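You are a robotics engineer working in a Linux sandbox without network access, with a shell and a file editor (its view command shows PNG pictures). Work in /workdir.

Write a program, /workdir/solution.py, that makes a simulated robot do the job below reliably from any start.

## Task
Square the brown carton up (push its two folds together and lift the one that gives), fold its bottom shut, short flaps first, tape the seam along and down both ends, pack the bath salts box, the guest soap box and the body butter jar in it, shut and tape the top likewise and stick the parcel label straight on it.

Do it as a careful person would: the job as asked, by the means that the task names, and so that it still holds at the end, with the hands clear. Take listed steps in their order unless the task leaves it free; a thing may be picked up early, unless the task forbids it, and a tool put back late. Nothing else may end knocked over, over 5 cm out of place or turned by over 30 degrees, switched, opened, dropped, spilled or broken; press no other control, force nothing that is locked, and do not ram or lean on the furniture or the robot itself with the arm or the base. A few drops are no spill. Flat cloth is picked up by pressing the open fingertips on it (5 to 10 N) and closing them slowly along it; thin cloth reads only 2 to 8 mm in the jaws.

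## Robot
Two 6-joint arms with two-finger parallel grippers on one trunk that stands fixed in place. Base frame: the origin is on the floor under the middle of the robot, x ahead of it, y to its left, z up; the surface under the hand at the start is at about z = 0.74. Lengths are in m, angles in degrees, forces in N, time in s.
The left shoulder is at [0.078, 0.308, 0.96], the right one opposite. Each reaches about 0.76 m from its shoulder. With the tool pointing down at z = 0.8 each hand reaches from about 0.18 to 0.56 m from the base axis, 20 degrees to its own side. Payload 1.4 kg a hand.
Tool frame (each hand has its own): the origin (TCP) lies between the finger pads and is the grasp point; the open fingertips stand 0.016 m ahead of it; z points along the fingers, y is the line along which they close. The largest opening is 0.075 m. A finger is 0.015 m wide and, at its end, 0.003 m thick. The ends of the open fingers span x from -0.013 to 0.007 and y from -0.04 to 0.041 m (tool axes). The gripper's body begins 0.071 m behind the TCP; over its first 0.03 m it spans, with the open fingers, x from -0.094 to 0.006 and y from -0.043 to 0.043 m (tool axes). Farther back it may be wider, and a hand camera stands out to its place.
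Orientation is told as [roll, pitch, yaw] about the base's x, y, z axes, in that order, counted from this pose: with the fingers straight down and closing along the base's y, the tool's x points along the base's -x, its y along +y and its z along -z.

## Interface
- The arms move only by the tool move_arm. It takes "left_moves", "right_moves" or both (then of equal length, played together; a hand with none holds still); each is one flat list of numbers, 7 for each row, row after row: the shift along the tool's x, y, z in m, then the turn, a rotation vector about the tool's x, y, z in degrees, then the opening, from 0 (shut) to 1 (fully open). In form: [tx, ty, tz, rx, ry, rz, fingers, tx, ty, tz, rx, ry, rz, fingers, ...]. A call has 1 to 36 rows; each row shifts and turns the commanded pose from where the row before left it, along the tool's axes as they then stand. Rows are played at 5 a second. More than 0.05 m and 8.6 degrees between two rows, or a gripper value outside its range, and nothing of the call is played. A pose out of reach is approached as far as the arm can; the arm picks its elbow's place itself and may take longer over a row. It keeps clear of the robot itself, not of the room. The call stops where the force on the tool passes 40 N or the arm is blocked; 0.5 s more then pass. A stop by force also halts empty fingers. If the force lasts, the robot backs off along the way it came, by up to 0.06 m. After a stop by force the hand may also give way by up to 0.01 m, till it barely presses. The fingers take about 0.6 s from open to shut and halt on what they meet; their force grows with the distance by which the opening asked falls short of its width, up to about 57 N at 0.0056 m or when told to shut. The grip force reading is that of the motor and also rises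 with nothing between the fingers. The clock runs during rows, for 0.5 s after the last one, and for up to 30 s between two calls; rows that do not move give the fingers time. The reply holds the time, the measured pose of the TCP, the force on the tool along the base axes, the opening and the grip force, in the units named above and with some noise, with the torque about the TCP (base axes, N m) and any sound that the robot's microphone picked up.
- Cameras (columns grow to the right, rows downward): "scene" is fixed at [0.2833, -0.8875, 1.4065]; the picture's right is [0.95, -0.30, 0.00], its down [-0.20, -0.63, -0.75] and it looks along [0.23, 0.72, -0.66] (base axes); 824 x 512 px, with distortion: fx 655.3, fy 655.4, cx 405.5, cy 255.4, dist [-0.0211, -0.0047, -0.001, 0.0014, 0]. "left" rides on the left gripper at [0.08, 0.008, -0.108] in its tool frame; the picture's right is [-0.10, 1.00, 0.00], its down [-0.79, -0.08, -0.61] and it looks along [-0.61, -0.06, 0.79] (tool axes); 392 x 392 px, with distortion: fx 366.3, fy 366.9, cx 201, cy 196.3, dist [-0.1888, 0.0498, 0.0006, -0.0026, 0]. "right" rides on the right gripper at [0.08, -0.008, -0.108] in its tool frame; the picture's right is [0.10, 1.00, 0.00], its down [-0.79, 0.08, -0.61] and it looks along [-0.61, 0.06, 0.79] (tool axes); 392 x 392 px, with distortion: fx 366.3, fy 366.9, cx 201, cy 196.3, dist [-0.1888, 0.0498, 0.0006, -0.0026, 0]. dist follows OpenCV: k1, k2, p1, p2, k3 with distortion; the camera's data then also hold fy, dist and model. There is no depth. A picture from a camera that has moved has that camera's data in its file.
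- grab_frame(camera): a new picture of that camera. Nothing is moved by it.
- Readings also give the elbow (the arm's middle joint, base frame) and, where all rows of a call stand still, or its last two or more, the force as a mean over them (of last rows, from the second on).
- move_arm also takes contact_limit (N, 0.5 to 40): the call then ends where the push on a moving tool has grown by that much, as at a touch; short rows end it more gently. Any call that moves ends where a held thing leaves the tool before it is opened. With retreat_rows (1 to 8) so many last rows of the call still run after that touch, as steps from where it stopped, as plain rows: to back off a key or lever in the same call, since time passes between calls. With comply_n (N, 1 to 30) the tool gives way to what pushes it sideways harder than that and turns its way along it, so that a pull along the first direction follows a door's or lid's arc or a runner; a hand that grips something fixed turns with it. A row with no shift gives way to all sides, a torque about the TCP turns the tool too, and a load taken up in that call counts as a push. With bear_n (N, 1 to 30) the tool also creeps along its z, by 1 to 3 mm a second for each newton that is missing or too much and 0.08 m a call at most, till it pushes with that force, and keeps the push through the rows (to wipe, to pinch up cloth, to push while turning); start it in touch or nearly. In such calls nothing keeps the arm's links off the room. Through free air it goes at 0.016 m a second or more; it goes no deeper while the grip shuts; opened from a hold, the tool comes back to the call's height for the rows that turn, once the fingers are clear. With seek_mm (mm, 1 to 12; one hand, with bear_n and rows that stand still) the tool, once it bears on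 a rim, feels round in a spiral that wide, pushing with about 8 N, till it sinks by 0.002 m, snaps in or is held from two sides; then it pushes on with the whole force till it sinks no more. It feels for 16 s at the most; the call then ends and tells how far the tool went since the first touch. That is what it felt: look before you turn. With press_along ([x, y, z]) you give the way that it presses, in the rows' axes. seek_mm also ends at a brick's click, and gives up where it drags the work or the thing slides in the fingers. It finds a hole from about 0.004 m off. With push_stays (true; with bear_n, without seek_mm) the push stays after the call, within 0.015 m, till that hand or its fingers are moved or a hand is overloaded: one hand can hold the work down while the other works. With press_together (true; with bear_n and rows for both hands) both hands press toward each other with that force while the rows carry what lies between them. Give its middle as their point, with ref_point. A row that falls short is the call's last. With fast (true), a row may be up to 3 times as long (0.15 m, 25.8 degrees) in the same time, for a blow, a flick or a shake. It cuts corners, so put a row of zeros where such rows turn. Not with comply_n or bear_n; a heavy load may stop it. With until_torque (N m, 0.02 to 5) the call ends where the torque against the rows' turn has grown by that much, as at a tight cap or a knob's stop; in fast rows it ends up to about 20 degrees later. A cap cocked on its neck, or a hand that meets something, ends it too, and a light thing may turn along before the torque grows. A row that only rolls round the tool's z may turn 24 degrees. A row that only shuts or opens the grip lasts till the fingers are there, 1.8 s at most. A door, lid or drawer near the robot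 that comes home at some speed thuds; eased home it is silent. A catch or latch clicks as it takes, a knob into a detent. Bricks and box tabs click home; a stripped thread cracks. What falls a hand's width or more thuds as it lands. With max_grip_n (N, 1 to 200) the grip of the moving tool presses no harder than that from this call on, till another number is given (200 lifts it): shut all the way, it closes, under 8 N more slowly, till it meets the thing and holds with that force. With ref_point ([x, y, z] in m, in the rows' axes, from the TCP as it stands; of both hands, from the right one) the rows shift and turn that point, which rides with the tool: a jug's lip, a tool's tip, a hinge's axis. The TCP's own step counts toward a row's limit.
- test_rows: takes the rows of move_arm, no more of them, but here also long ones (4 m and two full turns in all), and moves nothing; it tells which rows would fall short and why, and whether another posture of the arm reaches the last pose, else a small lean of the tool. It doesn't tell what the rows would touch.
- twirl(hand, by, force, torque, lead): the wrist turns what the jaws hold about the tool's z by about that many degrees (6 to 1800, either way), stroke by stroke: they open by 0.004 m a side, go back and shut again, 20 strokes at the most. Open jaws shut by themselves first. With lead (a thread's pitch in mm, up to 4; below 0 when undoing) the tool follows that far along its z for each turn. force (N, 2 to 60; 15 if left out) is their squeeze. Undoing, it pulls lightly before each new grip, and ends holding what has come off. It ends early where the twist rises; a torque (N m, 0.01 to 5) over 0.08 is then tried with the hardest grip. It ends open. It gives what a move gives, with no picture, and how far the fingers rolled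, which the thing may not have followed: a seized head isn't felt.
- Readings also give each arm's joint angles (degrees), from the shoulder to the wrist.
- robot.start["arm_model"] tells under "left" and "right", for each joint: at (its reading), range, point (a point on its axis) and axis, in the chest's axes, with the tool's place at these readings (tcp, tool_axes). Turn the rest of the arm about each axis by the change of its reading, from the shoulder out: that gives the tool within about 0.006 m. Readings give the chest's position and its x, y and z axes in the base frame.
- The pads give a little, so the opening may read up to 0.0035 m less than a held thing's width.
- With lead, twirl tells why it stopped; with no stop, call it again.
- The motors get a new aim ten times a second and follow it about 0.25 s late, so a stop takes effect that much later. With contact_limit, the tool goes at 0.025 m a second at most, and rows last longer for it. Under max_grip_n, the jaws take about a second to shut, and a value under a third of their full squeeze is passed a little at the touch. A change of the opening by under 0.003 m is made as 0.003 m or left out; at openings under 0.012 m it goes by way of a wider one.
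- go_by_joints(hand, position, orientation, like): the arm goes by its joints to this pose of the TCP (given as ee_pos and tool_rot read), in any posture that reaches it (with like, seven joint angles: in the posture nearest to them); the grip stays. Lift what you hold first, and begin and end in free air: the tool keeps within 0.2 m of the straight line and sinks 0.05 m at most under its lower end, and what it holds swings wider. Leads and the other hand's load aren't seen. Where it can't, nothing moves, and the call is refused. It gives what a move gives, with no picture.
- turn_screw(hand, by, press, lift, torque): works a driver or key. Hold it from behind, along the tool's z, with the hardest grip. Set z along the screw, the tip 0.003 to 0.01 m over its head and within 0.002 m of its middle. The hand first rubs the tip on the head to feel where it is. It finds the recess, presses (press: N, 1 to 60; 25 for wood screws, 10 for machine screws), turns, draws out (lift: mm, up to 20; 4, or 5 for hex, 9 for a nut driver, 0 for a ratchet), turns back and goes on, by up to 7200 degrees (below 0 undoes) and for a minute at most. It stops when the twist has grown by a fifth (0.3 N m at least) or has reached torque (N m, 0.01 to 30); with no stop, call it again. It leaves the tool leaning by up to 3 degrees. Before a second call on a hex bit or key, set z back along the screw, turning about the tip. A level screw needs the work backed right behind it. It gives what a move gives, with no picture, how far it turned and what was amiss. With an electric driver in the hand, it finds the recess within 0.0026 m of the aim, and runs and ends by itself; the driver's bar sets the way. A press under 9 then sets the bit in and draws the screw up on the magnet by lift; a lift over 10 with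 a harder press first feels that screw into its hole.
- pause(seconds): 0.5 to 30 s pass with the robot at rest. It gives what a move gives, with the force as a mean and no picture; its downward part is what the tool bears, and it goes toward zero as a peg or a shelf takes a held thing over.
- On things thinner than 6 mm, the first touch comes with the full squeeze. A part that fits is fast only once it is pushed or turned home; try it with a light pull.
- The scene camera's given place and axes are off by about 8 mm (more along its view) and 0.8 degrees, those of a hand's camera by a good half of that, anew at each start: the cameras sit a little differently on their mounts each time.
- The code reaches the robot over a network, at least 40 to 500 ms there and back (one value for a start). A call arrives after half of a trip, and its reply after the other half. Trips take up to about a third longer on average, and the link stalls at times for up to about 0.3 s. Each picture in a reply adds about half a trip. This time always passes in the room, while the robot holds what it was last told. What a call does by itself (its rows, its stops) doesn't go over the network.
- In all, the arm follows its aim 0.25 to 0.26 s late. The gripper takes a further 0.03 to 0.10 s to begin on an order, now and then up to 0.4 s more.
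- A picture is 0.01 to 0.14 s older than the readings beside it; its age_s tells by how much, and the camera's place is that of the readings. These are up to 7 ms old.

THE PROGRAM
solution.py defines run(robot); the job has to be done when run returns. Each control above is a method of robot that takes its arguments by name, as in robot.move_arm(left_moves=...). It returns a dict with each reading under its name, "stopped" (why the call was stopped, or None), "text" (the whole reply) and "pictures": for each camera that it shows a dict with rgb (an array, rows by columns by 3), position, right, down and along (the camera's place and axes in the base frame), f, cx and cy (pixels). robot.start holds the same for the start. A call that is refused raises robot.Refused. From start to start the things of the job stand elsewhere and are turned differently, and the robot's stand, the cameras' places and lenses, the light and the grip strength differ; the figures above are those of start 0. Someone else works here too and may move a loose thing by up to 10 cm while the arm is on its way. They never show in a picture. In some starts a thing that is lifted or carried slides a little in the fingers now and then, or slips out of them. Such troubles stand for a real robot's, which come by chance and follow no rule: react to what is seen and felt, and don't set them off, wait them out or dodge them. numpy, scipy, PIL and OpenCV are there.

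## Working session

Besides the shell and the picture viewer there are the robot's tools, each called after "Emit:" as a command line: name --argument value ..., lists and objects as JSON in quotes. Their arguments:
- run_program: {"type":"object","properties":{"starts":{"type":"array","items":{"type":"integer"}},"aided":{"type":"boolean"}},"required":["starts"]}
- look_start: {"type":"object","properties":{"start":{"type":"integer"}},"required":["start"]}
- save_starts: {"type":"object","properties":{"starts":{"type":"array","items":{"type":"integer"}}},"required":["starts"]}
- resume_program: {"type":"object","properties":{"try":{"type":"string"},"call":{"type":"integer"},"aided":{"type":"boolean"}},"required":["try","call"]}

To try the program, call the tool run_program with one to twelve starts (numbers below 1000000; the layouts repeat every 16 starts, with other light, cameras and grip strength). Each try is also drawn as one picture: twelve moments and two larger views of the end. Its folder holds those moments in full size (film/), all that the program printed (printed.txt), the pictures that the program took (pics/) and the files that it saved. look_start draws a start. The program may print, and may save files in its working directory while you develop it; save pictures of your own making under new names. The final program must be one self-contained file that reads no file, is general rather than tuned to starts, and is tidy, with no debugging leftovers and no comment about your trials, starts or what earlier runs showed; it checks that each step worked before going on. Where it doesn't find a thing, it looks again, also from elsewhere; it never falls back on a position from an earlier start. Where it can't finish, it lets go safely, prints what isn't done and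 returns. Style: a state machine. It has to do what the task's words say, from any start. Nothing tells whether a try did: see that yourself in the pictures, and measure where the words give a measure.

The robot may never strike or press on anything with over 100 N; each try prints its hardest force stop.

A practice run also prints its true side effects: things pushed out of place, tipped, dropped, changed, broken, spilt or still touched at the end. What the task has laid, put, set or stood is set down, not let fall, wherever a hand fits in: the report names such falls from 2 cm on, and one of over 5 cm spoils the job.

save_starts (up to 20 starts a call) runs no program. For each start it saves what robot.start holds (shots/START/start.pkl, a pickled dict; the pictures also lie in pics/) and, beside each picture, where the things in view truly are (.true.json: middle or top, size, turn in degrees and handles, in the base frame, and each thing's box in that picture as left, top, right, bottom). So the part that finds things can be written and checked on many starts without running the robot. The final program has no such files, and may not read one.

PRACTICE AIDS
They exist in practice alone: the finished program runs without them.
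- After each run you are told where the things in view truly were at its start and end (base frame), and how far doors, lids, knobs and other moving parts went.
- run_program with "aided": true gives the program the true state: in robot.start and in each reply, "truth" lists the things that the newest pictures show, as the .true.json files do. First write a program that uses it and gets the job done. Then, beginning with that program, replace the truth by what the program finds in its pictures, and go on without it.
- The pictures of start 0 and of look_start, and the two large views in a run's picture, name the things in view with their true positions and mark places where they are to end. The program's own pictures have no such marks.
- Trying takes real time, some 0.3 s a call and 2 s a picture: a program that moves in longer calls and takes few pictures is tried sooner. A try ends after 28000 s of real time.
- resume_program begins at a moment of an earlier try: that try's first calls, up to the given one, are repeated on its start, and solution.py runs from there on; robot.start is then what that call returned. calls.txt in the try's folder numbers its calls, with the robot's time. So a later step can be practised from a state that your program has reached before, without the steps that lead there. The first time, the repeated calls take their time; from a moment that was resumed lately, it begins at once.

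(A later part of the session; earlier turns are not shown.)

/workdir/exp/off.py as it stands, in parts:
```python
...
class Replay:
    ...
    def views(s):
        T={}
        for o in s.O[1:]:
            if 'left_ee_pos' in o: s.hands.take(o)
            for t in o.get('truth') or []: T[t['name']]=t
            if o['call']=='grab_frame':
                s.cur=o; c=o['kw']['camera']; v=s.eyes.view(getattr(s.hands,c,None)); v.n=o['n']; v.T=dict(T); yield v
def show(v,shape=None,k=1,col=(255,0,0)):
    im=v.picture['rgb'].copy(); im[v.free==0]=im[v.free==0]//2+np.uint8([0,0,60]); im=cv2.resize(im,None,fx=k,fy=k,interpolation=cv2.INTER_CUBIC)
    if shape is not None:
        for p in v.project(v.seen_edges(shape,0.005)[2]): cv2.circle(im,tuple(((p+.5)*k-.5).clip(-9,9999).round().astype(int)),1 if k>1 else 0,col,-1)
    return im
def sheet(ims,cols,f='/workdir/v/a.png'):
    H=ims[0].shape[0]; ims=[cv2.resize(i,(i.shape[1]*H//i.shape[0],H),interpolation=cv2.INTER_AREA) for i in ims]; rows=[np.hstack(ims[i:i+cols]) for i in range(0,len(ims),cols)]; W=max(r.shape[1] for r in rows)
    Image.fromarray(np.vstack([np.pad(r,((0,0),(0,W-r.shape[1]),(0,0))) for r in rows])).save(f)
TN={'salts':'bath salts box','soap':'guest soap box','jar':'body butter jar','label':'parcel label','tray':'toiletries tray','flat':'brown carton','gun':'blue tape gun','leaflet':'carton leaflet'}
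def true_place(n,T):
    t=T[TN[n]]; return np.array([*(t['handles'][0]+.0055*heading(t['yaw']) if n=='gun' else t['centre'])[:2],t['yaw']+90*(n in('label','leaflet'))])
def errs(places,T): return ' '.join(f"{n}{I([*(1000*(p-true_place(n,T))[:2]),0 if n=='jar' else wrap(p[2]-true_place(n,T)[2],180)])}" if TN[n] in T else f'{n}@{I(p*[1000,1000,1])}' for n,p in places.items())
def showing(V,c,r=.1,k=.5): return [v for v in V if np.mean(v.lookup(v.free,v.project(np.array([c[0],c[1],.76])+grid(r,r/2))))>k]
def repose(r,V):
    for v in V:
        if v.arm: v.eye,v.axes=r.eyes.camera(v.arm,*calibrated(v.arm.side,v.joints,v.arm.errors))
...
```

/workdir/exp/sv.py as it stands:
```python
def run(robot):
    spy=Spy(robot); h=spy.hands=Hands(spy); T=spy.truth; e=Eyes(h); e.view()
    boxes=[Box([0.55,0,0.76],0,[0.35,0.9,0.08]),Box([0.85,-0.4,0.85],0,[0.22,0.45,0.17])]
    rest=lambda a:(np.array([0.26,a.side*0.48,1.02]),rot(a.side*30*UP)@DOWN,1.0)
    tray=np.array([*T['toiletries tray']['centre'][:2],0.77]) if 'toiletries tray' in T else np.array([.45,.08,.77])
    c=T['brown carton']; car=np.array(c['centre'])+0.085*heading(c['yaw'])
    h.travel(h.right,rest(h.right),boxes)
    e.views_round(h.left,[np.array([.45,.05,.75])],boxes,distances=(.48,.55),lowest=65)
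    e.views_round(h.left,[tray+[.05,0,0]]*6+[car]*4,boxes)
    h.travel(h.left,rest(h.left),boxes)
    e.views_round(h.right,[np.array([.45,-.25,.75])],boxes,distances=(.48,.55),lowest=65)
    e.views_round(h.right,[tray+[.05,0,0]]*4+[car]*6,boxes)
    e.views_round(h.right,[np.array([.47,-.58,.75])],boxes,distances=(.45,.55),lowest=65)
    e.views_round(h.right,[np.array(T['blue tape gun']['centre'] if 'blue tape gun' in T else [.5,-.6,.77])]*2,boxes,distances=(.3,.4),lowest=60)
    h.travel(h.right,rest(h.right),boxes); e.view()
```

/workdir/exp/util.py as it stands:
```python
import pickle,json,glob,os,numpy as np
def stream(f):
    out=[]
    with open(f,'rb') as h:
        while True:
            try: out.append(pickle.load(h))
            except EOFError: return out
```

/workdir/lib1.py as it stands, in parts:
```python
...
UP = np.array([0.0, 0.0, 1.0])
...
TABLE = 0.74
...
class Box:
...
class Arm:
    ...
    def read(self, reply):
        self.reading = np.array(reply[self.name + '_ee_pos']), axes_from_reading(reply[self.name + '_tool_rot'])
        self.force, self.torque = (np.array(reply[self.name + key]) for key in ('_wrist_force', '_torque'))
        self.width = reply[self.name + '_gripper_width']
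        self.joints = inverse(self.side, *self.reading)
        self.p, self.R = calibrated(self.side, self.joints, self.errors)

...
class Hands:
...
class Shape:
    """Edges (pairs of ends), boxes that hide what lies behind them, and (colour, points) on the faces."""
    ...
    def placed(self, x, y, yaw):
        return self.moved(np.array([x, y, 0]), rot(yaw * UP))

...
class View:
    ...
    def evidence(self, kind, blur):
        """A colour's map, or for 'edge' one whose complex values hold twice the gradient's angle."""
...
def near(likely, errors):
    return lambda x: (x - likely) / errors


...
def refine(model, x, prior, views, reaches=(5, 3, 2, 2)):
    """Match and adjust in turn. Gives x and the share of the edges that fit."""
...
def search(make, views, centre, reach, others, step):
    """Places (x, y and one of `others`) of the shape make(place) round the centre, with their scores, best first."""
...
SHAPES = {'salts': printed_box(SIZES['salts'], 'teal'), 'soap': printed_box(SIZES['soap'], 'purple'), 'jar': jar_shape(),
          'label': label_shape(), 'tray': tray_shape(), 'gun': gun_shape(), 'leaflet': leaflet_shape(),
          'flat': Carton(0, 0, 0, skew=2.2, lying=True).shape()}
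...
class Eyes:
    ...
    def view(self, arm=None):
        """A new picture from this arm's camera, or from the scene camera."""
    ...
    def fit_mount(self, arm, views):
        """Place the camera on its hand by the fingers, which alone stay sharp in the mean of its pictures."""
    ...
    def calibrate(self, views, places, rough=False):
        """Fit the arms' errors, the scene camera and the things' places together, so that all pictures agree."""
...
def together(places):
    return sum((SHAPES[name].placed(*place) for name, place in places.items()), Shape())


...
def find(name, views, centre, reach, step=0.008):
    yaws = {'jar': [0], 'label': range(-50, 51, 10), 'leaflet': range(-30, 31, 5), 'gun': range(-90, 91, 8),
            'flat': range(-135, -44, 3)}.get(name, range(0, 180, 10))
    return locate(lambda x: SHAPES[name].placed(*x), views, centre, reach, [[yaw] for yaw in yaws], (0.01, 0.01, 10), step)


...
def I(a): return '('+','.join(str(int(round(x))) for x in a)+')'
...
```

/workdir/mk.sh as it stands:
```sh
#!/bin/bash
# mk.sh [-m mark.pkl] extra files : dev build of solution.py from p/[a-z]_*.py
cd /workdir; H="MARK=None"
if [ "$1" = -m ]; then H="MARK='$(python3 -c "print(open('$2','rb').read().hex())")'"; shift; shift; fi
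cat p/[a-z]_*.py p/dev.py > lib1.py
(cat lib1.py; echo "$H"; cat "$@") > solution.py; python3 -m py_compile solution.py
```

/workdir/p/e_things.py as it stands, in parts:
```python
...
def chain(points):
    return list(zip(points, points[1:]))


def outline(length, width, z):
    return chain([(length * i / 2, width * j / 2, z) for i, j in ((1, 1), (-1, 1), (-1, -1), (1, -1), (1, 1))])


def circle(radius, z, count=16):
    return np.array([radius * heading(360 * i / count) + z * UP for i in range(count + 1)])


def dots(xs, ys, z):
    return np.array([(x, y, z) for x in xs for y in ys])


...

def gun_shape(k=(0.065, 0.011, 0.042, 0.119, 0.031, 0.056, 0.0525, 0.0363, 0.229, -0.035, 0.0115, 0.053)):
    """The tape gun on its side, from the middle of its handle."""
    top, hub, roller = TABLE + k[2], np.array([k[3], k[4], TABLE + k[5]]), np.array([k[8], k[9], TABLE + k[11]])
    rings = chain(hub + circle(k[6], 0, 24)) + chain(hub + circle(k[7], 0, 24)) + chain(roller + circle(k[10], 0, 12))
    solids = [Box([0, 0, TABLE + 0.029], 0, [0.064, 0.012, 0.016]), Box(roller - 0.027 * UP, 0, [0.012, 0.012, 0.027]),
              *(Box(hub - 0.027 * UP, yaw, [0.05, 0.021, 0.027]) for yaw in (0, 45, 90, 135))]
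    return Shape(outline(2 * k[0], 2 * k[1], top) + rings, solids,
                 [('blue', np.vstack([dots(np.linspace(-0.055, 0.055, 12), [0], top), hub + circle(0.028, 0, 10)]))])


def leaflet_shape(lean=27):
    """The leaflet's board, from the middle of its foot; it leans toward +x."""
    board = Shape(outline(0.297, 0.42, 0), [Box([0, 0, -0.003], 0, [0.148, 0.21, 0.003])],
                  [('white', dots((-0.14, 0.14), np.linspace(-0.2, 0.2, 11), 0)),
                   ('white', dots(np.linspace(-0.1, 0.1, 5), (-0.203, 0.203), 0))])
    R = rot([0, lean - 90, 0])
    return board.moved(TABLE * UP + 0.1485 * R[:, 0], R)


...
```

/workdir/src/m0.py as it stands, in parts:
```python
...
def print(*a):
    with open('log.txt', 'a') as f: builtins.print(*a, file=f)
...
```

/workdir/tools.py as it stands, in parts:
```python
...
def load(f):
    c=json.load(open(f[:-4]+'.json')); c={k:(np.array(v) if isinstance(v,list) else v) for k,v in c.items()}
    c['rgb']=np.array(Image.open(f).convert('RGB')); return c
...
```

```bash
cd /workdir; for f in gun tp2 spin over; do echo "#### $f"; cat exp/$f.py; done; grep -n "def fit_path" -A22 src/*.py | cut -d- -f3- | head -40
```

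```text
#### gun
def gun_pick(b, along=0.035):
    b.go(R=((0.42,-0.5,0.95),rpy(0,0,0),1),quiet=True); b.grab('right')
    t=b.truth['blue tape gun']; A=rot([0,0,t['yaw']]); P=np.array(t['centre'])+A@[-0.094+along,-0.017,0]; P[2]=0.766
    print(t)
    yaw=t['yaw']-180
    while margin('right',P,rpy(0,0,yaw))<2: yaw+=1
    print('yaw',yaw)
    R=rpy(0,0,yaw)
    b.go(R=by_joints(b.R,P+0.1*Z,R,0.8),quiet=True)
    b.go(R=(P,),step=0.02); b.go(R=[(None,)]*2); b.grab('right')
    b.go(R=[(None,None,0)]*3); b.grab('right'); print(b.truth['blue tape gun'])
    b.go(R=(P+0.15*Z,),step=0.02); b.grab('right'); print(b.truth['blue tape gun'])
    b.mark('gun')
ROLLER=np.array([0.203,0.038,-0.003])
def gun_pose(c,lean,u=np.array([0,1.,0]),pitch=0):
    v=np.cross(u,Z); X=-u*sind(lean)-Z*cosd(lean)
    R=rot(pitch*u)@aim(v,x=X); return np.asarray(c)-R@ROLLER,R
def roller(b): return b.R.p+b.R.R@ROLLER
def true_roller(b):
    t=b.truth['blue tape gun']; c=np.array(t['centre']); d=unit(c-t['handles'][0]); n=-b.R.R[:,2]; n=unit(n-d*(d@n))
    X=rot(-10.25*n)@d; return c+0.144*X-0.055*np.cross(n,X)
def gun_put(b,P,R):
    b.go(R=by_joints(b.R,P+0.12*Z,R),quiet=True)
    b.go(R=(P+0.03*Z,),quiet=True); b.go(R=(P+0.002*Z,),step=0.008)
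    b.go(R=[(None,None,0.7)]*2,quiet=True); b.go(R=(P+0.14*Z,),quiet=True); b.grab('right'); print(b.truth['blue tape gun'])
def spin(b,c1,e=0.085,deep=0.012,**kw):
    m,u,v,w=frame(b); m=m+0.003*Z; a0=math.degrees(math.atan2(u[1],u[0]))
    def at(a,c,z): return (c+e*hv(a)+(0.016+z)*Z,rpy(0,0,a+180),1)
    p=at(a0,m,0.05); b.go(R=by_joints(b.R,p[0]+0.03*Z,p[1],1)+[p],quiet=True); b.grab('right')
    b.go(R=at(a0,m,-deep),step=0.01); b.look(); print(b.R.tq)
    b.mark('pressed'); c1=np.array([*c1,m[2]])
    b.go(R=at(a0,c1,-deep),step=0.015); b.look(); print(b.R.tq)
    for a in (-120,-150,-180,-210,-240,-270):
        b.go(R=[at(a+k,c1,-deep) for k in (20,10,0)],step=0.015,**kw); b.look(); print(b.R.tq, I(frame(b)[0]*1000))
    b.go(R=(b.R.cp+0.08*Z,)); b.look(); print(I(frame(b)[0]*1000))
    b.mark('spun')
#### tp2
def run(robot):
    b=Bot(robot); b.restore(MARK); b.look()
    m,u,v,w=frame(b); m=m+0.003*Z+0.002*v; print('frame',I(m*1000),u,w)
    dp=np.array([0,0,0.010]); dR=rot([-1,-2,0])
    def G(a,z,l):
        p,R=gun_pose(m+a*u+z*Z,l,-u); return (p+dp,dR@R)
    A=np.column_stack([u,v,Z])
    def show():
        b.look(); m1=frame(b)[0]+0.003*Z; print('    roller',I((roller(b)-m1)@A*1000),I((true_roller(b)-m1)@A*1000),b.R.tq,[n for n in b.last['truth'] if 'tape' in n['name'] and 'gun' not in n['name']])
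    b.go(L=(b.L.cp-0.012*Z,),quiet=True)
    b.go(R=G(.16,-.045,-40)); show()
    b.go(R=G(.11,-.045,-40),step=0.01); show()
    b.mark('wall')
    b.go(R=G(.11,-.015,-38),step=0.008); show()
    b.go(R=[G(.115,.0,-35),G(.11,.006,-30)],step=0.008); show()
    b.go(R=[G(.09,.002,-28),G(.06,.002,-25)],step=0.008); show()
    b.go(R=G(.02,.002,-25),step=0.008); show()
    b.mark('half'); b.grab('left')
#### spin
TIP=np.array([0,0,.016])
def box_pose(b):
    c=b.truth['brown carton']; k=np.array(b.truth['brown carton back wall']['centre']); m=(np.array(c['centre'])+k)/2; m[2]+=0.0535
    return m,c['yaw']
def stroke(b,c1,goal,about=-90):
    m,yaw=box_pose(b); c1=np.array([*c1,m[2]])
    a0=min((yaw+90*i for i in range(-4,5)),key=lambda a:abs(a-90)); long_=round((a0-yaw)/90)%2==0
    hl,hn=(0.12,0.085) if long_ else (0.085,0.12); turn=min((goal+90*i-a0 for i in range(-4,5)),key=lambda a:abs(a-about))
    def at(f,al,n,z): a=a0+turn*f; return m+(c1-m)*f+al*hv(a)+n*hv(a+90)+z*Z
    box=lambda f:(at(f,0,0,-0.1),rot([0,0,a0+turn*f]),np.array([hl,hn,0.1]))
    def left(f,n,z=-0.03): return fit_pose('left',at(f,hl-0.035,hn+n,z),TIP,aim(hv(-35-30*f)-0.8*Z,x=-Z),0,[box(f)])
    def right(f,n,z=-0.025): return fit_pose('right',at(f,0.035-hl,-hn-n,z),np.array([0.006,0,.016]),aim(-Z,x=hv(a0+turn*f+90)),0,[box(f)])
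    r=[right(0,0.035,0.05),right(0,0.03)]; l=[left(0,0.04,0.06),left(0,0.03)]
    print('gap',arm_gap(l[0],r[1]),arm_gap(l[1],r[1]),I(r[1][1][:,2]*100))
    assert b.go(R=by_joints(b.R,*r[0])+r[1:],quiet=True)
    assert b.go(L=by_joints(b.L,*l[0])+l[1:],quiet=True); b.look()
    assert b.go(L=left(0,0.005),R=right(0,0.005),step=0.01); b.look()
    for f in (.33,.66,1):
        F=[f-d for d in (.22,.11,0)]
        assert b.go(L=[left(k,0.002) for k in F],R=[right(k,0.002) for k in F],step=0.015); b.look(); print('   ',round(a0+turn*f),I(box_pose(b)[0]*1000))
    assert b.go(L=[left(1,0.025),left(1,0.06,0.07)],R=[right(1,0.025),right(1,0.04,0.05)],quiet=True); b.look()
#### over
def twist_path(side,tips,n,boxes,step,wish):
    """poses for the tips, each twisted by step about n (n points into the wall), worked out from the middle"""
    pts=hull(0)-TIP; boxes=[BODY,*boxes]
    def solve(tip,R0,tw):
        def cost(x):
            R=rot(x)@R0; P=tip+pts@R.T
            near_=np.concatenate([np.maximum(0.02-box_dist(P,b),0) for b in boxes]+[np.maximum(0.76-P[:,2],0),np.maximum(0.016+(P-tip)@n,0)])
            return np.concatenate([[(x@n-tw)*(0.5 if tw else 0.02)],np.cross(x,n)*(0.25 if tw else 0.02),np.cross(R[:,2],n)*2,np.maximum(5-slack(side,tip-R@TIP,R),0)*2,near_*500])
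        x=least_squares(cost,n*tw,x_scale=10,max_nfev=30,ftol=1e-3).x; return rot(x)@R0,x@n
    k=len(tips)//2; Rs={k:solve(tips[k],wish,0)[0]}; T={k:0}
    for i in range(k+1,len(tips)): Rs[i],t=solve(tips[i],Rs[i-1],step); T[i]=T[i-1]+t
    for i in range(k-1,-1,-1): Rs[i],t=solve(tips[i],Rs[i+1],-step); T[i]=T[i+1]+t
    return [(tcp(tips[i],Rs[i]),Rs[i],0) for i in range(len(tips))],[T[i] for i in range(len(tips))]
def turn_over(b,h=0.072,sq=0.022):
    m,yaw=box_pose(b); t=hv(yaw); t=t if t[1]>0 else -t; v=np.cross(t,Z); P=m-h*Z
    things=[x for k,x in boxes_from_truth(b.truth).items() if k!='BODY']
    z=[P[2]+0.008,P[2]+0.04]+[0.93]*9+[0.87,0.74+h+0.002]; W={}; N={}
    for side,s in (('left',1),('right',-1)):
        N[side]=n=-s*t; tips=[np.array([*P[:2],k])+s*0.12*t for k in z]
        W[side],T=twist_path(side,tips,n,things,-15*s,aim(n+0.4*v-0.4*Z,x=-Z)); print(I(T))
    def at(side,k,d,dz=0): p,R,g=W[side][k]; return p+d*N[side]+dz*Z,R,g
    def both(*ks,**kw): assert b.go(L=[at('left',*k) for k in ks],R=[at('right',*k) for k in ks],**kw)
    def show():
        b.grab('scene'); T=b.truth; f,k=np.array(T['brown carton']['centre']),np.array(T['brown carton back wall']['centre']); d=f-k
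        print('    ',I((f+k)*500),round(math.degrees(math.atan2(d[2],d@v))),round(1000*d@t),b.L.tq@t,b.R.tq@t)
    assert b.go(R=by_joints(b.R,*at('right',0,-0.05,0.05))+[at('right',0,-0.025)],quiet=True)
    assert b.go(L=by_joints(b.L,*at('left',0,-0.05,0.05))+[at('left',0,-0.025)],quiet=True); show(); b.mark('sides')
    both((0,sq),step=0.012); show()
    for k in (2,4,6,8,10,12): both((k-1,sq),(k,sq),step=0.015); show()
    b.mark('down')
    both((12,-0.03),(12,-0.05,0.06),step=0.012); show()
def run(robot):
    b=Bot(robot); b.restore(MARK); b.look()
    stroke(b,(0.47,-0.23),70,0); b.mark('set'); turn_over(b); b.mark('upright')
src/c0.py:51:def fit_path(side, tips, off, wish, g=0, boxes=(), **kw):
    out = []
    for i, t in enumerate(tips):
        out.append(fit_pose(side, np.asarray(t), np.asarray(off), wish[i] if isinstance(wish, list) else wish, g, boxes, start=out[-1][1] if out else None, **kw))
    return out
def shifted(arm, *ds, g=None, off=(0, 0, 0.016)):
    """the fingertips moved by each of ds, the hand leaning as far as reach needs"""
    tip = arm.cp + arm.cR @ off
    return fit_path(arm.side, [tip + d for d in ds], off, arm.cR, arm.g if g is None else g)
def hand_boxes(p, R, g):
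    h = 0.0375 * g
    parts = [((-0.044, 0, -0.075), (0.05, max(0.045, h + 0.028), 0.018)), ((-0.044, 0, -0.15), (0.033, 0.033, 0.06)), ((-0.022, 0, -0.036), (0.028, h + 0.02, 0.02)), ((0.06, 0, -0.122), (0.05, 0.016, 0.016))]
    return [(p + R @ c, R, np.array(half)) for c, half in parts]
def chain(side, q):
    """shoulder, elbow, wrist pitch axis, wrist yaw axis"""
    s = 1 if side == 'left' else -1
    q1, q2, q3, q4 = np.radians(q[:4]); az = -s * q1
    out = np.array([math.cos(az), math.sin(az), 0]); link = lambda a: out * math.sin(a) + Z * math.cos(a)
    a = np.array([0.06, 0.3 * s, SHOULDER_Z]) + SHOULDER_OUT * out; e = a + UPPER * link(q2); w = e + FORE * link(q2 + q3 - math.radians(FORE_BEND))
    return a, e, w, w + WRIST * link(q2 + q3 + q4)
def arm_balls(side, p, R, g):
    a, e, w, k = chain(side, joints_for(side, p, R))
    fin, rest, cam = hand_points(g)
```

```bash
cd /workdir; cat > exp/sv3.py <<'E'
from off import *
r=Replay('runs/070_start13'); W=list(r.views()); V=W[1:-1]
G=together({n:true_place(n,r.T0) for n in ('tray','flat','gun','label','leaflet') if TN[n] in r.T0})
sheet([show(W[0],G),show(V[0],G),show(V[11],G),show(V[22],G),show(W[-1],G),show(V[23],G)],3)
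print({n:true_place(n,r.T0) for n in ('tray','flat','gun')})
E
python3 exp/sv3.py
```

```text
{'tray': array([  0.509,  -0.009, -87.   ]), 'flat': array([  0.538,  -0.282, -82.   ]), 'gun': array([  0.449 ,  -0.6442, -24.    ])}
```

View /workdir/v/a.png

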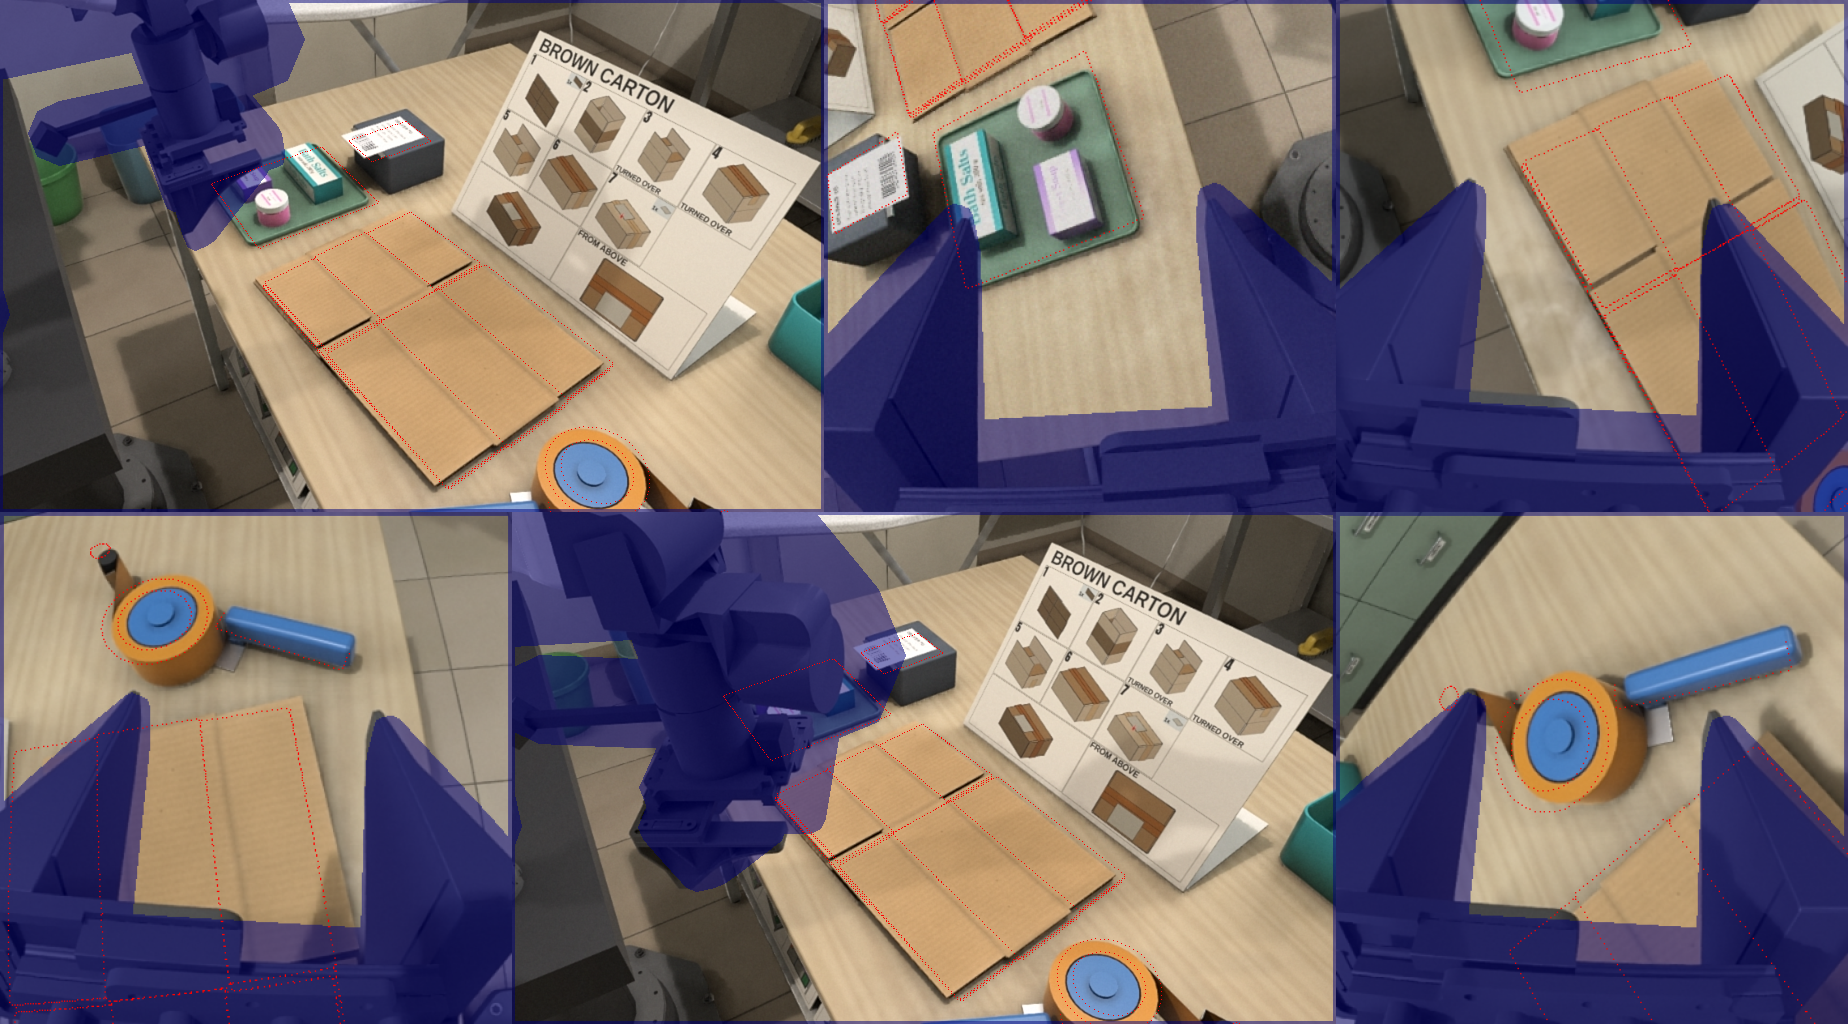

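```bash
cd /workdir; cat > exp/sv4.py <<'E'
from off import *
import json
class Shot:
    def __init__(s,k):
        s.start=pickle.load(open(f'shots/{k}/start.pkl','rb')); s.hands=Hands(s); s.eyes=Eyes(s.hands); s.T0={}
        for f in glob.glob(f'shots/{k}/pics/*.true.json'):
            j=json.load(open(f))
            for t in (j['things'] if isinstance(j,dict) and 'things' in j else j): s.T0[t['name']]=t
    def grab_frame(s,camera): return s.start
if __name__=='__main__':
  ims=[]
  for k in range(16):
    r=Shot(k); v=r.eyes.view(); places={}; S=[]; t=time.time()
    for n,c in (('flat',[.45,-.18]),('tray',[.45,.07]),('leaflet',[.68,-.3]),('label',[.62,.1])):
        places[n],sh=find(n,[v],c,.2,.012); S.append(round(sh,2))
    print(k,I(v.eye*100),S,errs(places,r.T0),'%.1f'%(time.time()-t)); ims.append(show(v,together(places))[::2,::2] if 0 else cv2.resize(show(v,together(places)),None,fx=.6,fy=.6,interpolation=cv2.INTER_AREA))
  sheet(ims,4)
E
python3 exp/sv4.py
```

```text
0 (28,-89,141) [np.float64(0.73), np.float64(0.83), np.float64(0.73), np.float64(1.0)] flat(-8,12,0) tray@(485,70,2) leaflet@(727,-256,6) label(-4,27,1) 1.7
1 (47,-78,157) [np.float64(0.58), np.float64(0.85), np.float64(0.59), np.float64(0.76)] flat(5,2,-1) tray(10,16,0) leaflet@(859,-251,10) label(19,25,0) 1.7
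2 (33,80,192) [np.float64(0.89), np.float64(0.93), np.float64(0.8), np.float64(1.0)] flat(-3,9,1) tray(-5,8,0) leaflet@(725,-182,-14) label(-2,8,0) 1.9
3 (6,44,166) [np.float64(0.89), np.float64(0.96), np.float64(0.94), np.float64(1.0)] flat(-8,-3,0) tray(-10,-6,0) leaflet(-96,-12,0) label(-10,-9,0) 1.3
4 (7,42,167) [np.float64(0.93), np.float64(0.95), np.float64(0.88), np.float64(1.0)] flat(1,-7,1) tray(0,-8,0) leaflet@(714,-206,6) label(2,-9,0) 1.3
5 (14,-89,182) [np.float64(0.93), np.float64(0.97), np.float64(0.67), np.float64(1.0)] flat(-10,-2,0) tray(-8,-6,90) leaflet@(778,-220,0) label(-11,-3,0) 1.2
6 (3,-89,177) [np.float64(0.89), np.float64(0.93), np.float64(0.62), np.float64(0.67)] flat(-4,-3,0) tray(-13,-4,-89) leaflet@(684,-216,-5) label(248,-149,-28) 1.1
7 (26,-76,145) [np.float64(0.86), np.float64(0.97), np.float64(0.63), np.float64(1.0)] flat(-10,-10,0) tray(-11,-18,0) leaflet@(636,-242,0) label(-8,-7,0) 1.3
8 (22,-70,153) [np.float64(0.87), np.float64(0.91), np.float64(0.76), np.float64(1.0)] flat(-8,4,0) tray@(498,105,1) leaflet@(764,-266,-5) label(-6,7,0) 1.4
9 (-12,-65,145) [np.float64(0.84), np.float64(0.81), np.float64(0.89), np.float64(0.76)] flat(12,16,1) tray(0,15,5) leaflet@(744,-328,-13) label(-201,-61,62) 1.3
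10 (15,-55,161) [np.float64(0.73), np.float64(0.89), np.float64(0.75), np.float64(1.0)] flat(-2,0,0) tray(4,5,-90) leaflet@(674,-176,6) label(3,9,0) 1.2
11 (15,53,162) [np.float64(0.93), np.float64(1.0), np.float64(0.91), np.float64(1.0)] flat(32,12,2) tray(22,18,-1) leaflet@(749,-215,-10) label(26,18,1) 1.5
12 (-29,54,184) [np.float64(0.85), np.float64(0.97), np.float64(0.91), np.float64(1.0)] flat(-5,27,1) tray(-12,25,0) leaflet@(676,-323,5) label(-12,23,1) 1.2
13 (22,-89,141) [np.float64(0.83), np.float64(0.88), np.float64(0.61), np.float64(1.0)] flat(-9,9,0) tray(-13,14,-87) leaflet@(769,-484,6) label(-3,18,0) 1.8
14 (2,48,157) [np.float64(0.84), np.float64(0.76), np.float64(0.83), np.float64(1.0)] flat(11,22,0) tray(8,21,0) leaflet@(738,-274,2) label(8,15,-1) 1.3
15 (22,-83,137) [np.float64(0.8), np.float64(0.91), np.float64(0.75), np.float64(1.0)] flat(0,-8,-1) tray(-3,-8,-88) leaflet@(729,-287,-3) label(0,-7,0) 1.3
```

View /workdir/v/a.png

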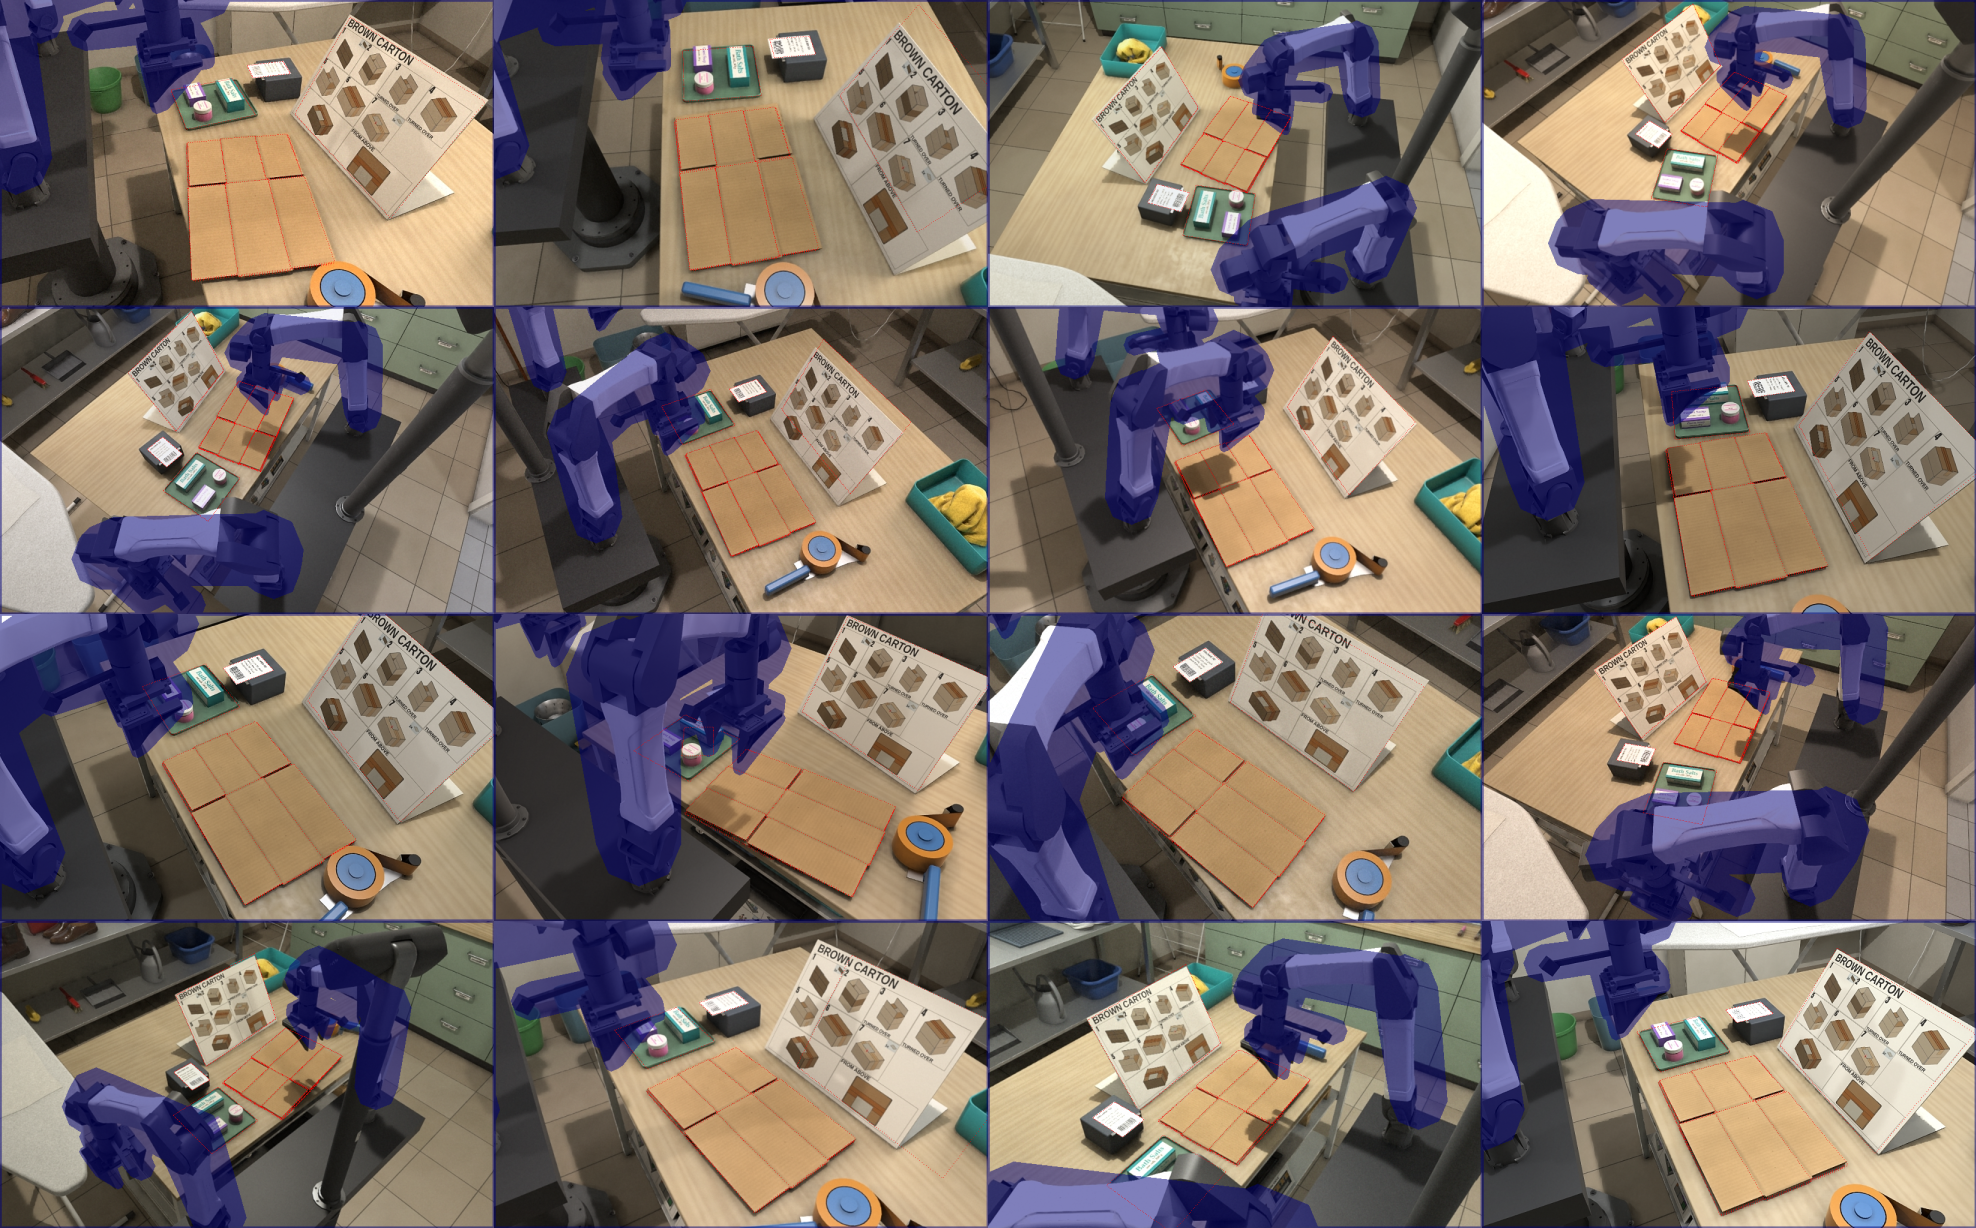

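```bash
cd /workdir; cat > exp/sv3.py <<'E'
from off import *
r=Replay('runs/070_start13'); W=list(r.views()); V=W[1:-1]; v=V[22]
mk=lambda x:SHAPES['gun'].placed(*x)
F=search(mk,[v],np.array([.42,-.58]),.2,[[y] for y in range(-90,91,8)],.012)
print([(round(s,1),I(p*[1000,1000,1])) for s,p in F[:8]])
p,sh=find('gun',[v],np.array([.42,-.58]),.2,.012); print(p,sh)
b=v.evidence('blue',1); 
sheet([show(v,mk(p),2),cv2.cvtColor(cv2.resize(np.uint8(np.clip(b+.35,0,1)*255),None,fx=2,fy=2),cv2.COLOR_GRAY2RGB)],2)
E
python3 exp/sv3.py; grep -h -o '"name": "blue tape gun"[^}]*}' shots/*/pics/*.true.json | cut -c1-260; python3 - <<'E'
import json,glob
for k in range(16):
    for f in glob.glob(f'/workdir/shots/{k}/pics/*.true.json'):
        j=json.load(open(f)); 
        for t in (j['things'] if isinstance(j,dict) and 'things' in j else j):
            if t['name']=='blue tape gun': print(k,t['centre'],t['yaw'],t['size'],t['handles'])
E
```

```text
[(np.float64(198.4), '(516,-784,54)'), (np.float64(194.8), '(504,-772,46)'), (np.float64(187.6), '(552,-784,70)'), (np.float64(187.4), '(588,-784,86)'), (np.float64(182.9), '(540,-784,62)'), (np.float64(182.8), '(468,-736,22)'), (np.float64(182.4), '(492,-772,38)'), (np.float64(182.4), '(444,-640,-26)')]
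[ 0.5168 -0.7816 53.0937] 0.611764705882353
"name": "blue tape gun", "centre": [0.541, -0.62, 0.769], "size": [0.307, 0.125, 0.058], "yaw": 0.0, "tilt": 0, "foot_top_z": [0.74, 0.798], "handles": [[0.447, -0.637, 0.769]]}
"name": "blue tape gun", "centre": [0.541, -0.62, 0.769], "size": [0.307, 0.125, 0.058], "yaw": 0.0, "tilt": 0, "foot_top_z": [0.74, 0.798], "handles": [[0.447, -0.637, 0.769]]}
"name": "blue tape gun", "centre": [0.541, -0.62, 0.769], "size": [0.307, 0.125, 0.058], "yaw": 0.0, "tilt": 0, "foot_top_z": [0.74, 0.798], "handles": [[0.447, -0.637, 0.769]], "box": [444, 157, 564, 230]}
"name": "blue tape gun", "centre": [0.459, -0.489, 0.769], "size": [0.307, 0.125, 0.058], "yaw": -1.0, "tilt": 0, "foot_top_z": [0.74, 0.798], "handles": [[0.366, -0.504, 0.769]]}
"name": "blue tape gun", "centre": [0.459, -0.489, 0.769], "size": [0.307, 0.125, 0.058], "yaw": -1.0, "tilt": 0, "foot_top_z": [0.74, 0.798], "handles": [[0.366, -0.504, 0.769]]}
"name": "blue tape gun", "centre": [0.459, -0.489, 0.769], "size": [0.307, 0.125, 0.058], "yaw": -1.0, "tilt": 0, "foot_top_z": [0.74, 0.798], "handles": [[0.366, -0.504, 0.769]], "box": [450, 93, 523, 140]}
4 [0.459, -0.489, 0.769] -1.0 [0.307, 0.125, 0.058] [[0.366, -0.504, 0.769]]
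4 [0.459, -0.489, 0.769] -1.0 [0.307, 0.125, 0.058] [[0.366, -0.504, 0.769]]
4 [0.459, -0.489, 0.769] -1.0 [0.307, 0.125, 0.058] [[0.366, -0.504, 0.769]]
14 [0.541, -0.62, 0.769] 0.0 [0.307, 0.125, 0.058] [[0.447, -0.637, 0.769]]
14 [0.541, -0.62, 0.769] 0.0 [0.307, 0.125, 0.058] [[0.447, -0.637, 0.769]]
14 [0.541, -0.62, 0.769] 0.0 [0.307, 0.125, 0.058] [[0.447, -0.637, 0.769]]
```

View /workdir/v/a.png

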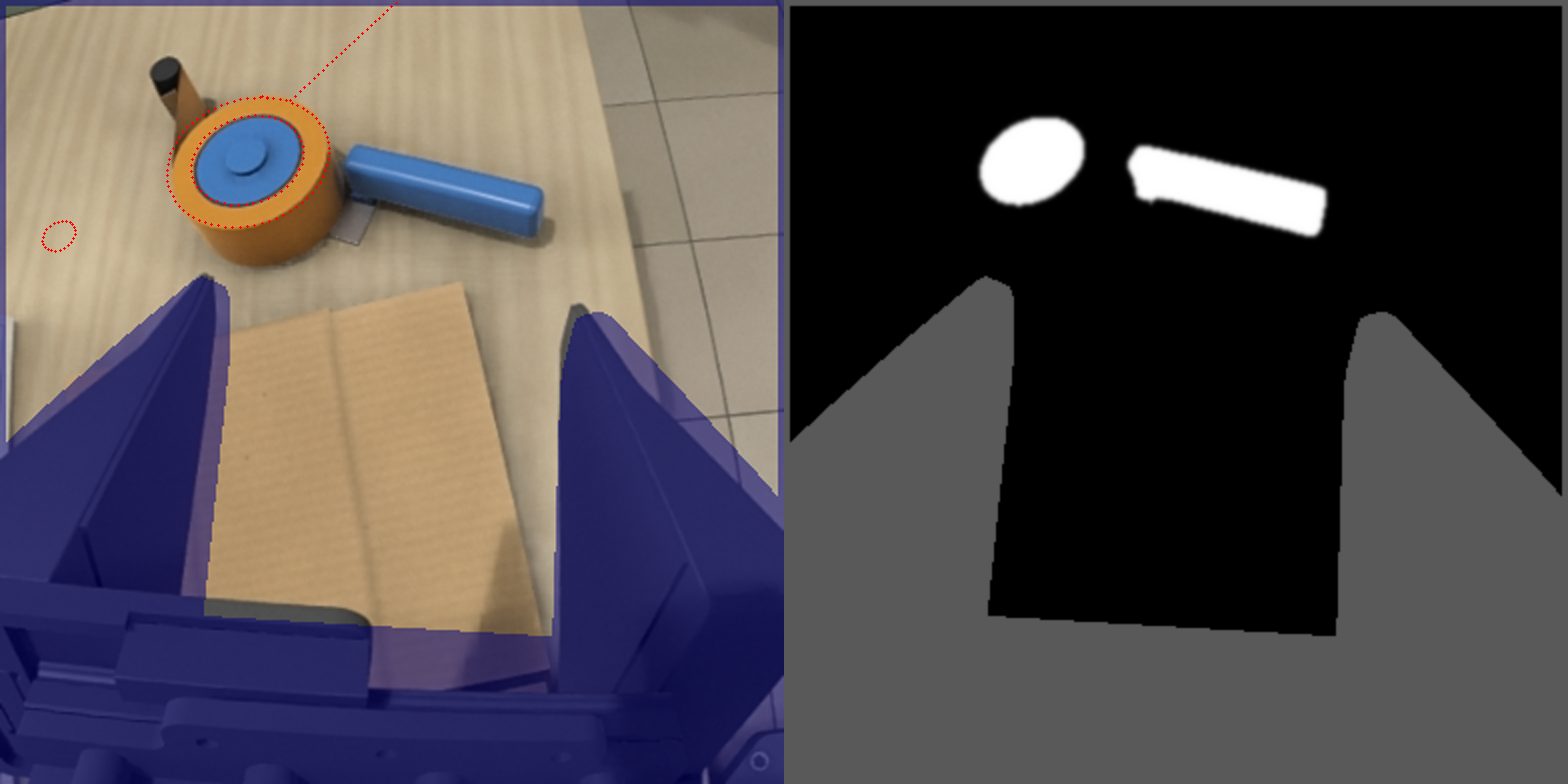

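```bash
cd /workdir; python3 - <<'E'
s=open('p/e_things.py').read()
a=s.index('def gun_shape'); b=s.index('def leaflet_shape')
s=s[:a]+'''def gun_shape(k=(0.065, 0.0115, 0.013, 0.124, 0.031, 0.056, 0.054, 0.0375, 0.23, -0.034, 0.012, 0.054)):
    """The tape gun on its side, from the middle of its handle."""
    axis, hub, roller = TABLE + 0.029, np.array([k[3], k[4], TABLE + k[5]]), np.array([k[8], k[9], TABLE + k[11]])
    edges = outline(2 * k[0], 2 * k[1], axis + k[2]) + outline(2 * k[0], 2 * k[1], axis - k[2])
    edges += chain(hub + circle(k[6], 0, 24)) + chain(hub + circle(k[7], 0, 24)) + chain(roller + circle(k[10], 0, 12))
    solids = [Box([0, 0, axis], 0, k[:3]), Box(roller - 0.027 * UP, 0, [0.012, 0.012, 0.027]),
              *(Box(hub - 0.027 * UP, yaw, [0.05, 0.021, 0.027]) for yaw in (0, 45, 90, 135))]
    return Shape(edges, solids, [('blue', dots(np.linspace(-0.055, 0.055, 20), [0], axis + k[2])),
                                 ('blue', hub + circle(0.028, 0, 10)), ('dark', roller + circle(0.005, 0, 4))])


'''+s[b:]
open('p/e_things.py','w').write(s)
E
./mk.sh exp/sv.py; cat > exp/sv2.py <<'E'
from off import *
ims=[]
for st in (13,5):
    r=Replay(f'runs/070_start{st}'); W=list(r.views()); V=W[1:-1]; t=time.time(); places={}
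    for n,v,c in (('tray',W[0],[.45,.05]),('flat',W[0],[.45,-.18]),('gun',V[22],[.42,-.58])):
        places[n],sh=find(n,[v],c,.2,.012); print(n,round(sh,2),end=' ')
    print(errs(places,r.T0),'%.1f'%(time.time()-t)); V=W
    for arm in (r.hands.left,r.hands.right): r.eyes.fit_mount(arm,[v for v in V if v.arm is arm])
    repose(r,V); sh=r.eyes.calibrate(V,places,True); print('  rough %.2f'%sh,errs(places,r.T0),'%.1f'%(time.time()-t)); tray=places.pop('tray')
    for n in ('salts','soap','jar','label'):
        places[n],sh=find(n,showing(V,tray)[:6],tray[:2]+[.17*(n=='label'),0],.16); print('  %.2f'%sh,end='')
    sh=r.eyes.calibrate(V,places); print('  fine %.2f'%sh,errs(places,r.T0),'%.1f'%(time.time()-t))
    sh=r.eyes.calibrate(V,places); print('  fine %.2f'%sh,errs(places,r.T0),'%.1f'%(time.time()-t)); G=together(places)
    g=places['gun']; U=showing(V,g+[.1,0,0],.08,.3); poses=[(v.eye,v.axes) for v in U]; x0=np.r_[g,gun_shape.__defaults__[0]]
    x,sh=refine(lambda x:(gun_shape(x[3:]).placed(*x[:3]),poses),x0,near(x0,np.r_[.005,.005,3,[.004]*12]),U,(5,4,3,2,2)); print(len(U),sh,(x-x0)[:3],x[3:])
    ims+=[show(V[i],gun_shape(x[3:]).placed(*x[:3]),2)[:500] for i in (23,25)]
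sheet(ims,2)
E
python3 exp/sv2.py
```

```text
tray 0.92 flat 0.82 gun 0.63 tray(-9,11,-3) flat(-9,9,0) gun(-17,-11,5) 1.3
  rough 0.77 tray(3,6,0) flat(8,6,0) gun(11,1,0) 9.3
  0.91  0.80  0.87  0.83  fine 0.78 flat(6,4,0) gun(8,2,-1) salts(2,4,0) soap(1,3,0) jar(3,3,0) label(2,6,0) 16.3
  fine 0.78 flat(6,4,0) gun(9,2,-1) salts(2,5,0) soap(1,3,0) jar(3,4,0) label(2,6,0) 21.3
7 0.9652029826014913 [0.0001 0.0012 0.9249] [ 0.0646  0.0084  0.0176  0.1247  0.027   0.0556  0.0543  0.0381  0.2306 -0.0342  0.0127  0.0561]
tray 0.98 flat 0.93 gun 0.57 tray(-8,-6,-90) flat(-10,-1,0) gun(-13,8,-2) 1.3
  rough 0.74 tray(-3,3,-89) flat(3,3,1) gun(9,2,-1) 9.0
  0.77  0.71  0.79  0.72  fine 0.79 flat(2,9,2) gun(13,7,0) salts(-2,10,1) soap(-3,8,1) jar(-1,7,0) label(-3,13,1) 15.9
  fine 0.79 flat(2,10,2) gun(14,7,0) salts(-3,11,1) soap(-4,9,1) jar(-1,8,0) label(-3,14,1) 20.4
8 0.9615658362989323 [0.0003 0.0011 0.9505] [ 0.0643  0.0084  0.0186  0.1241  0.027   0.0558  0.0541  0.0374  0.23   -0.0336  0.0123  0.0543]
```

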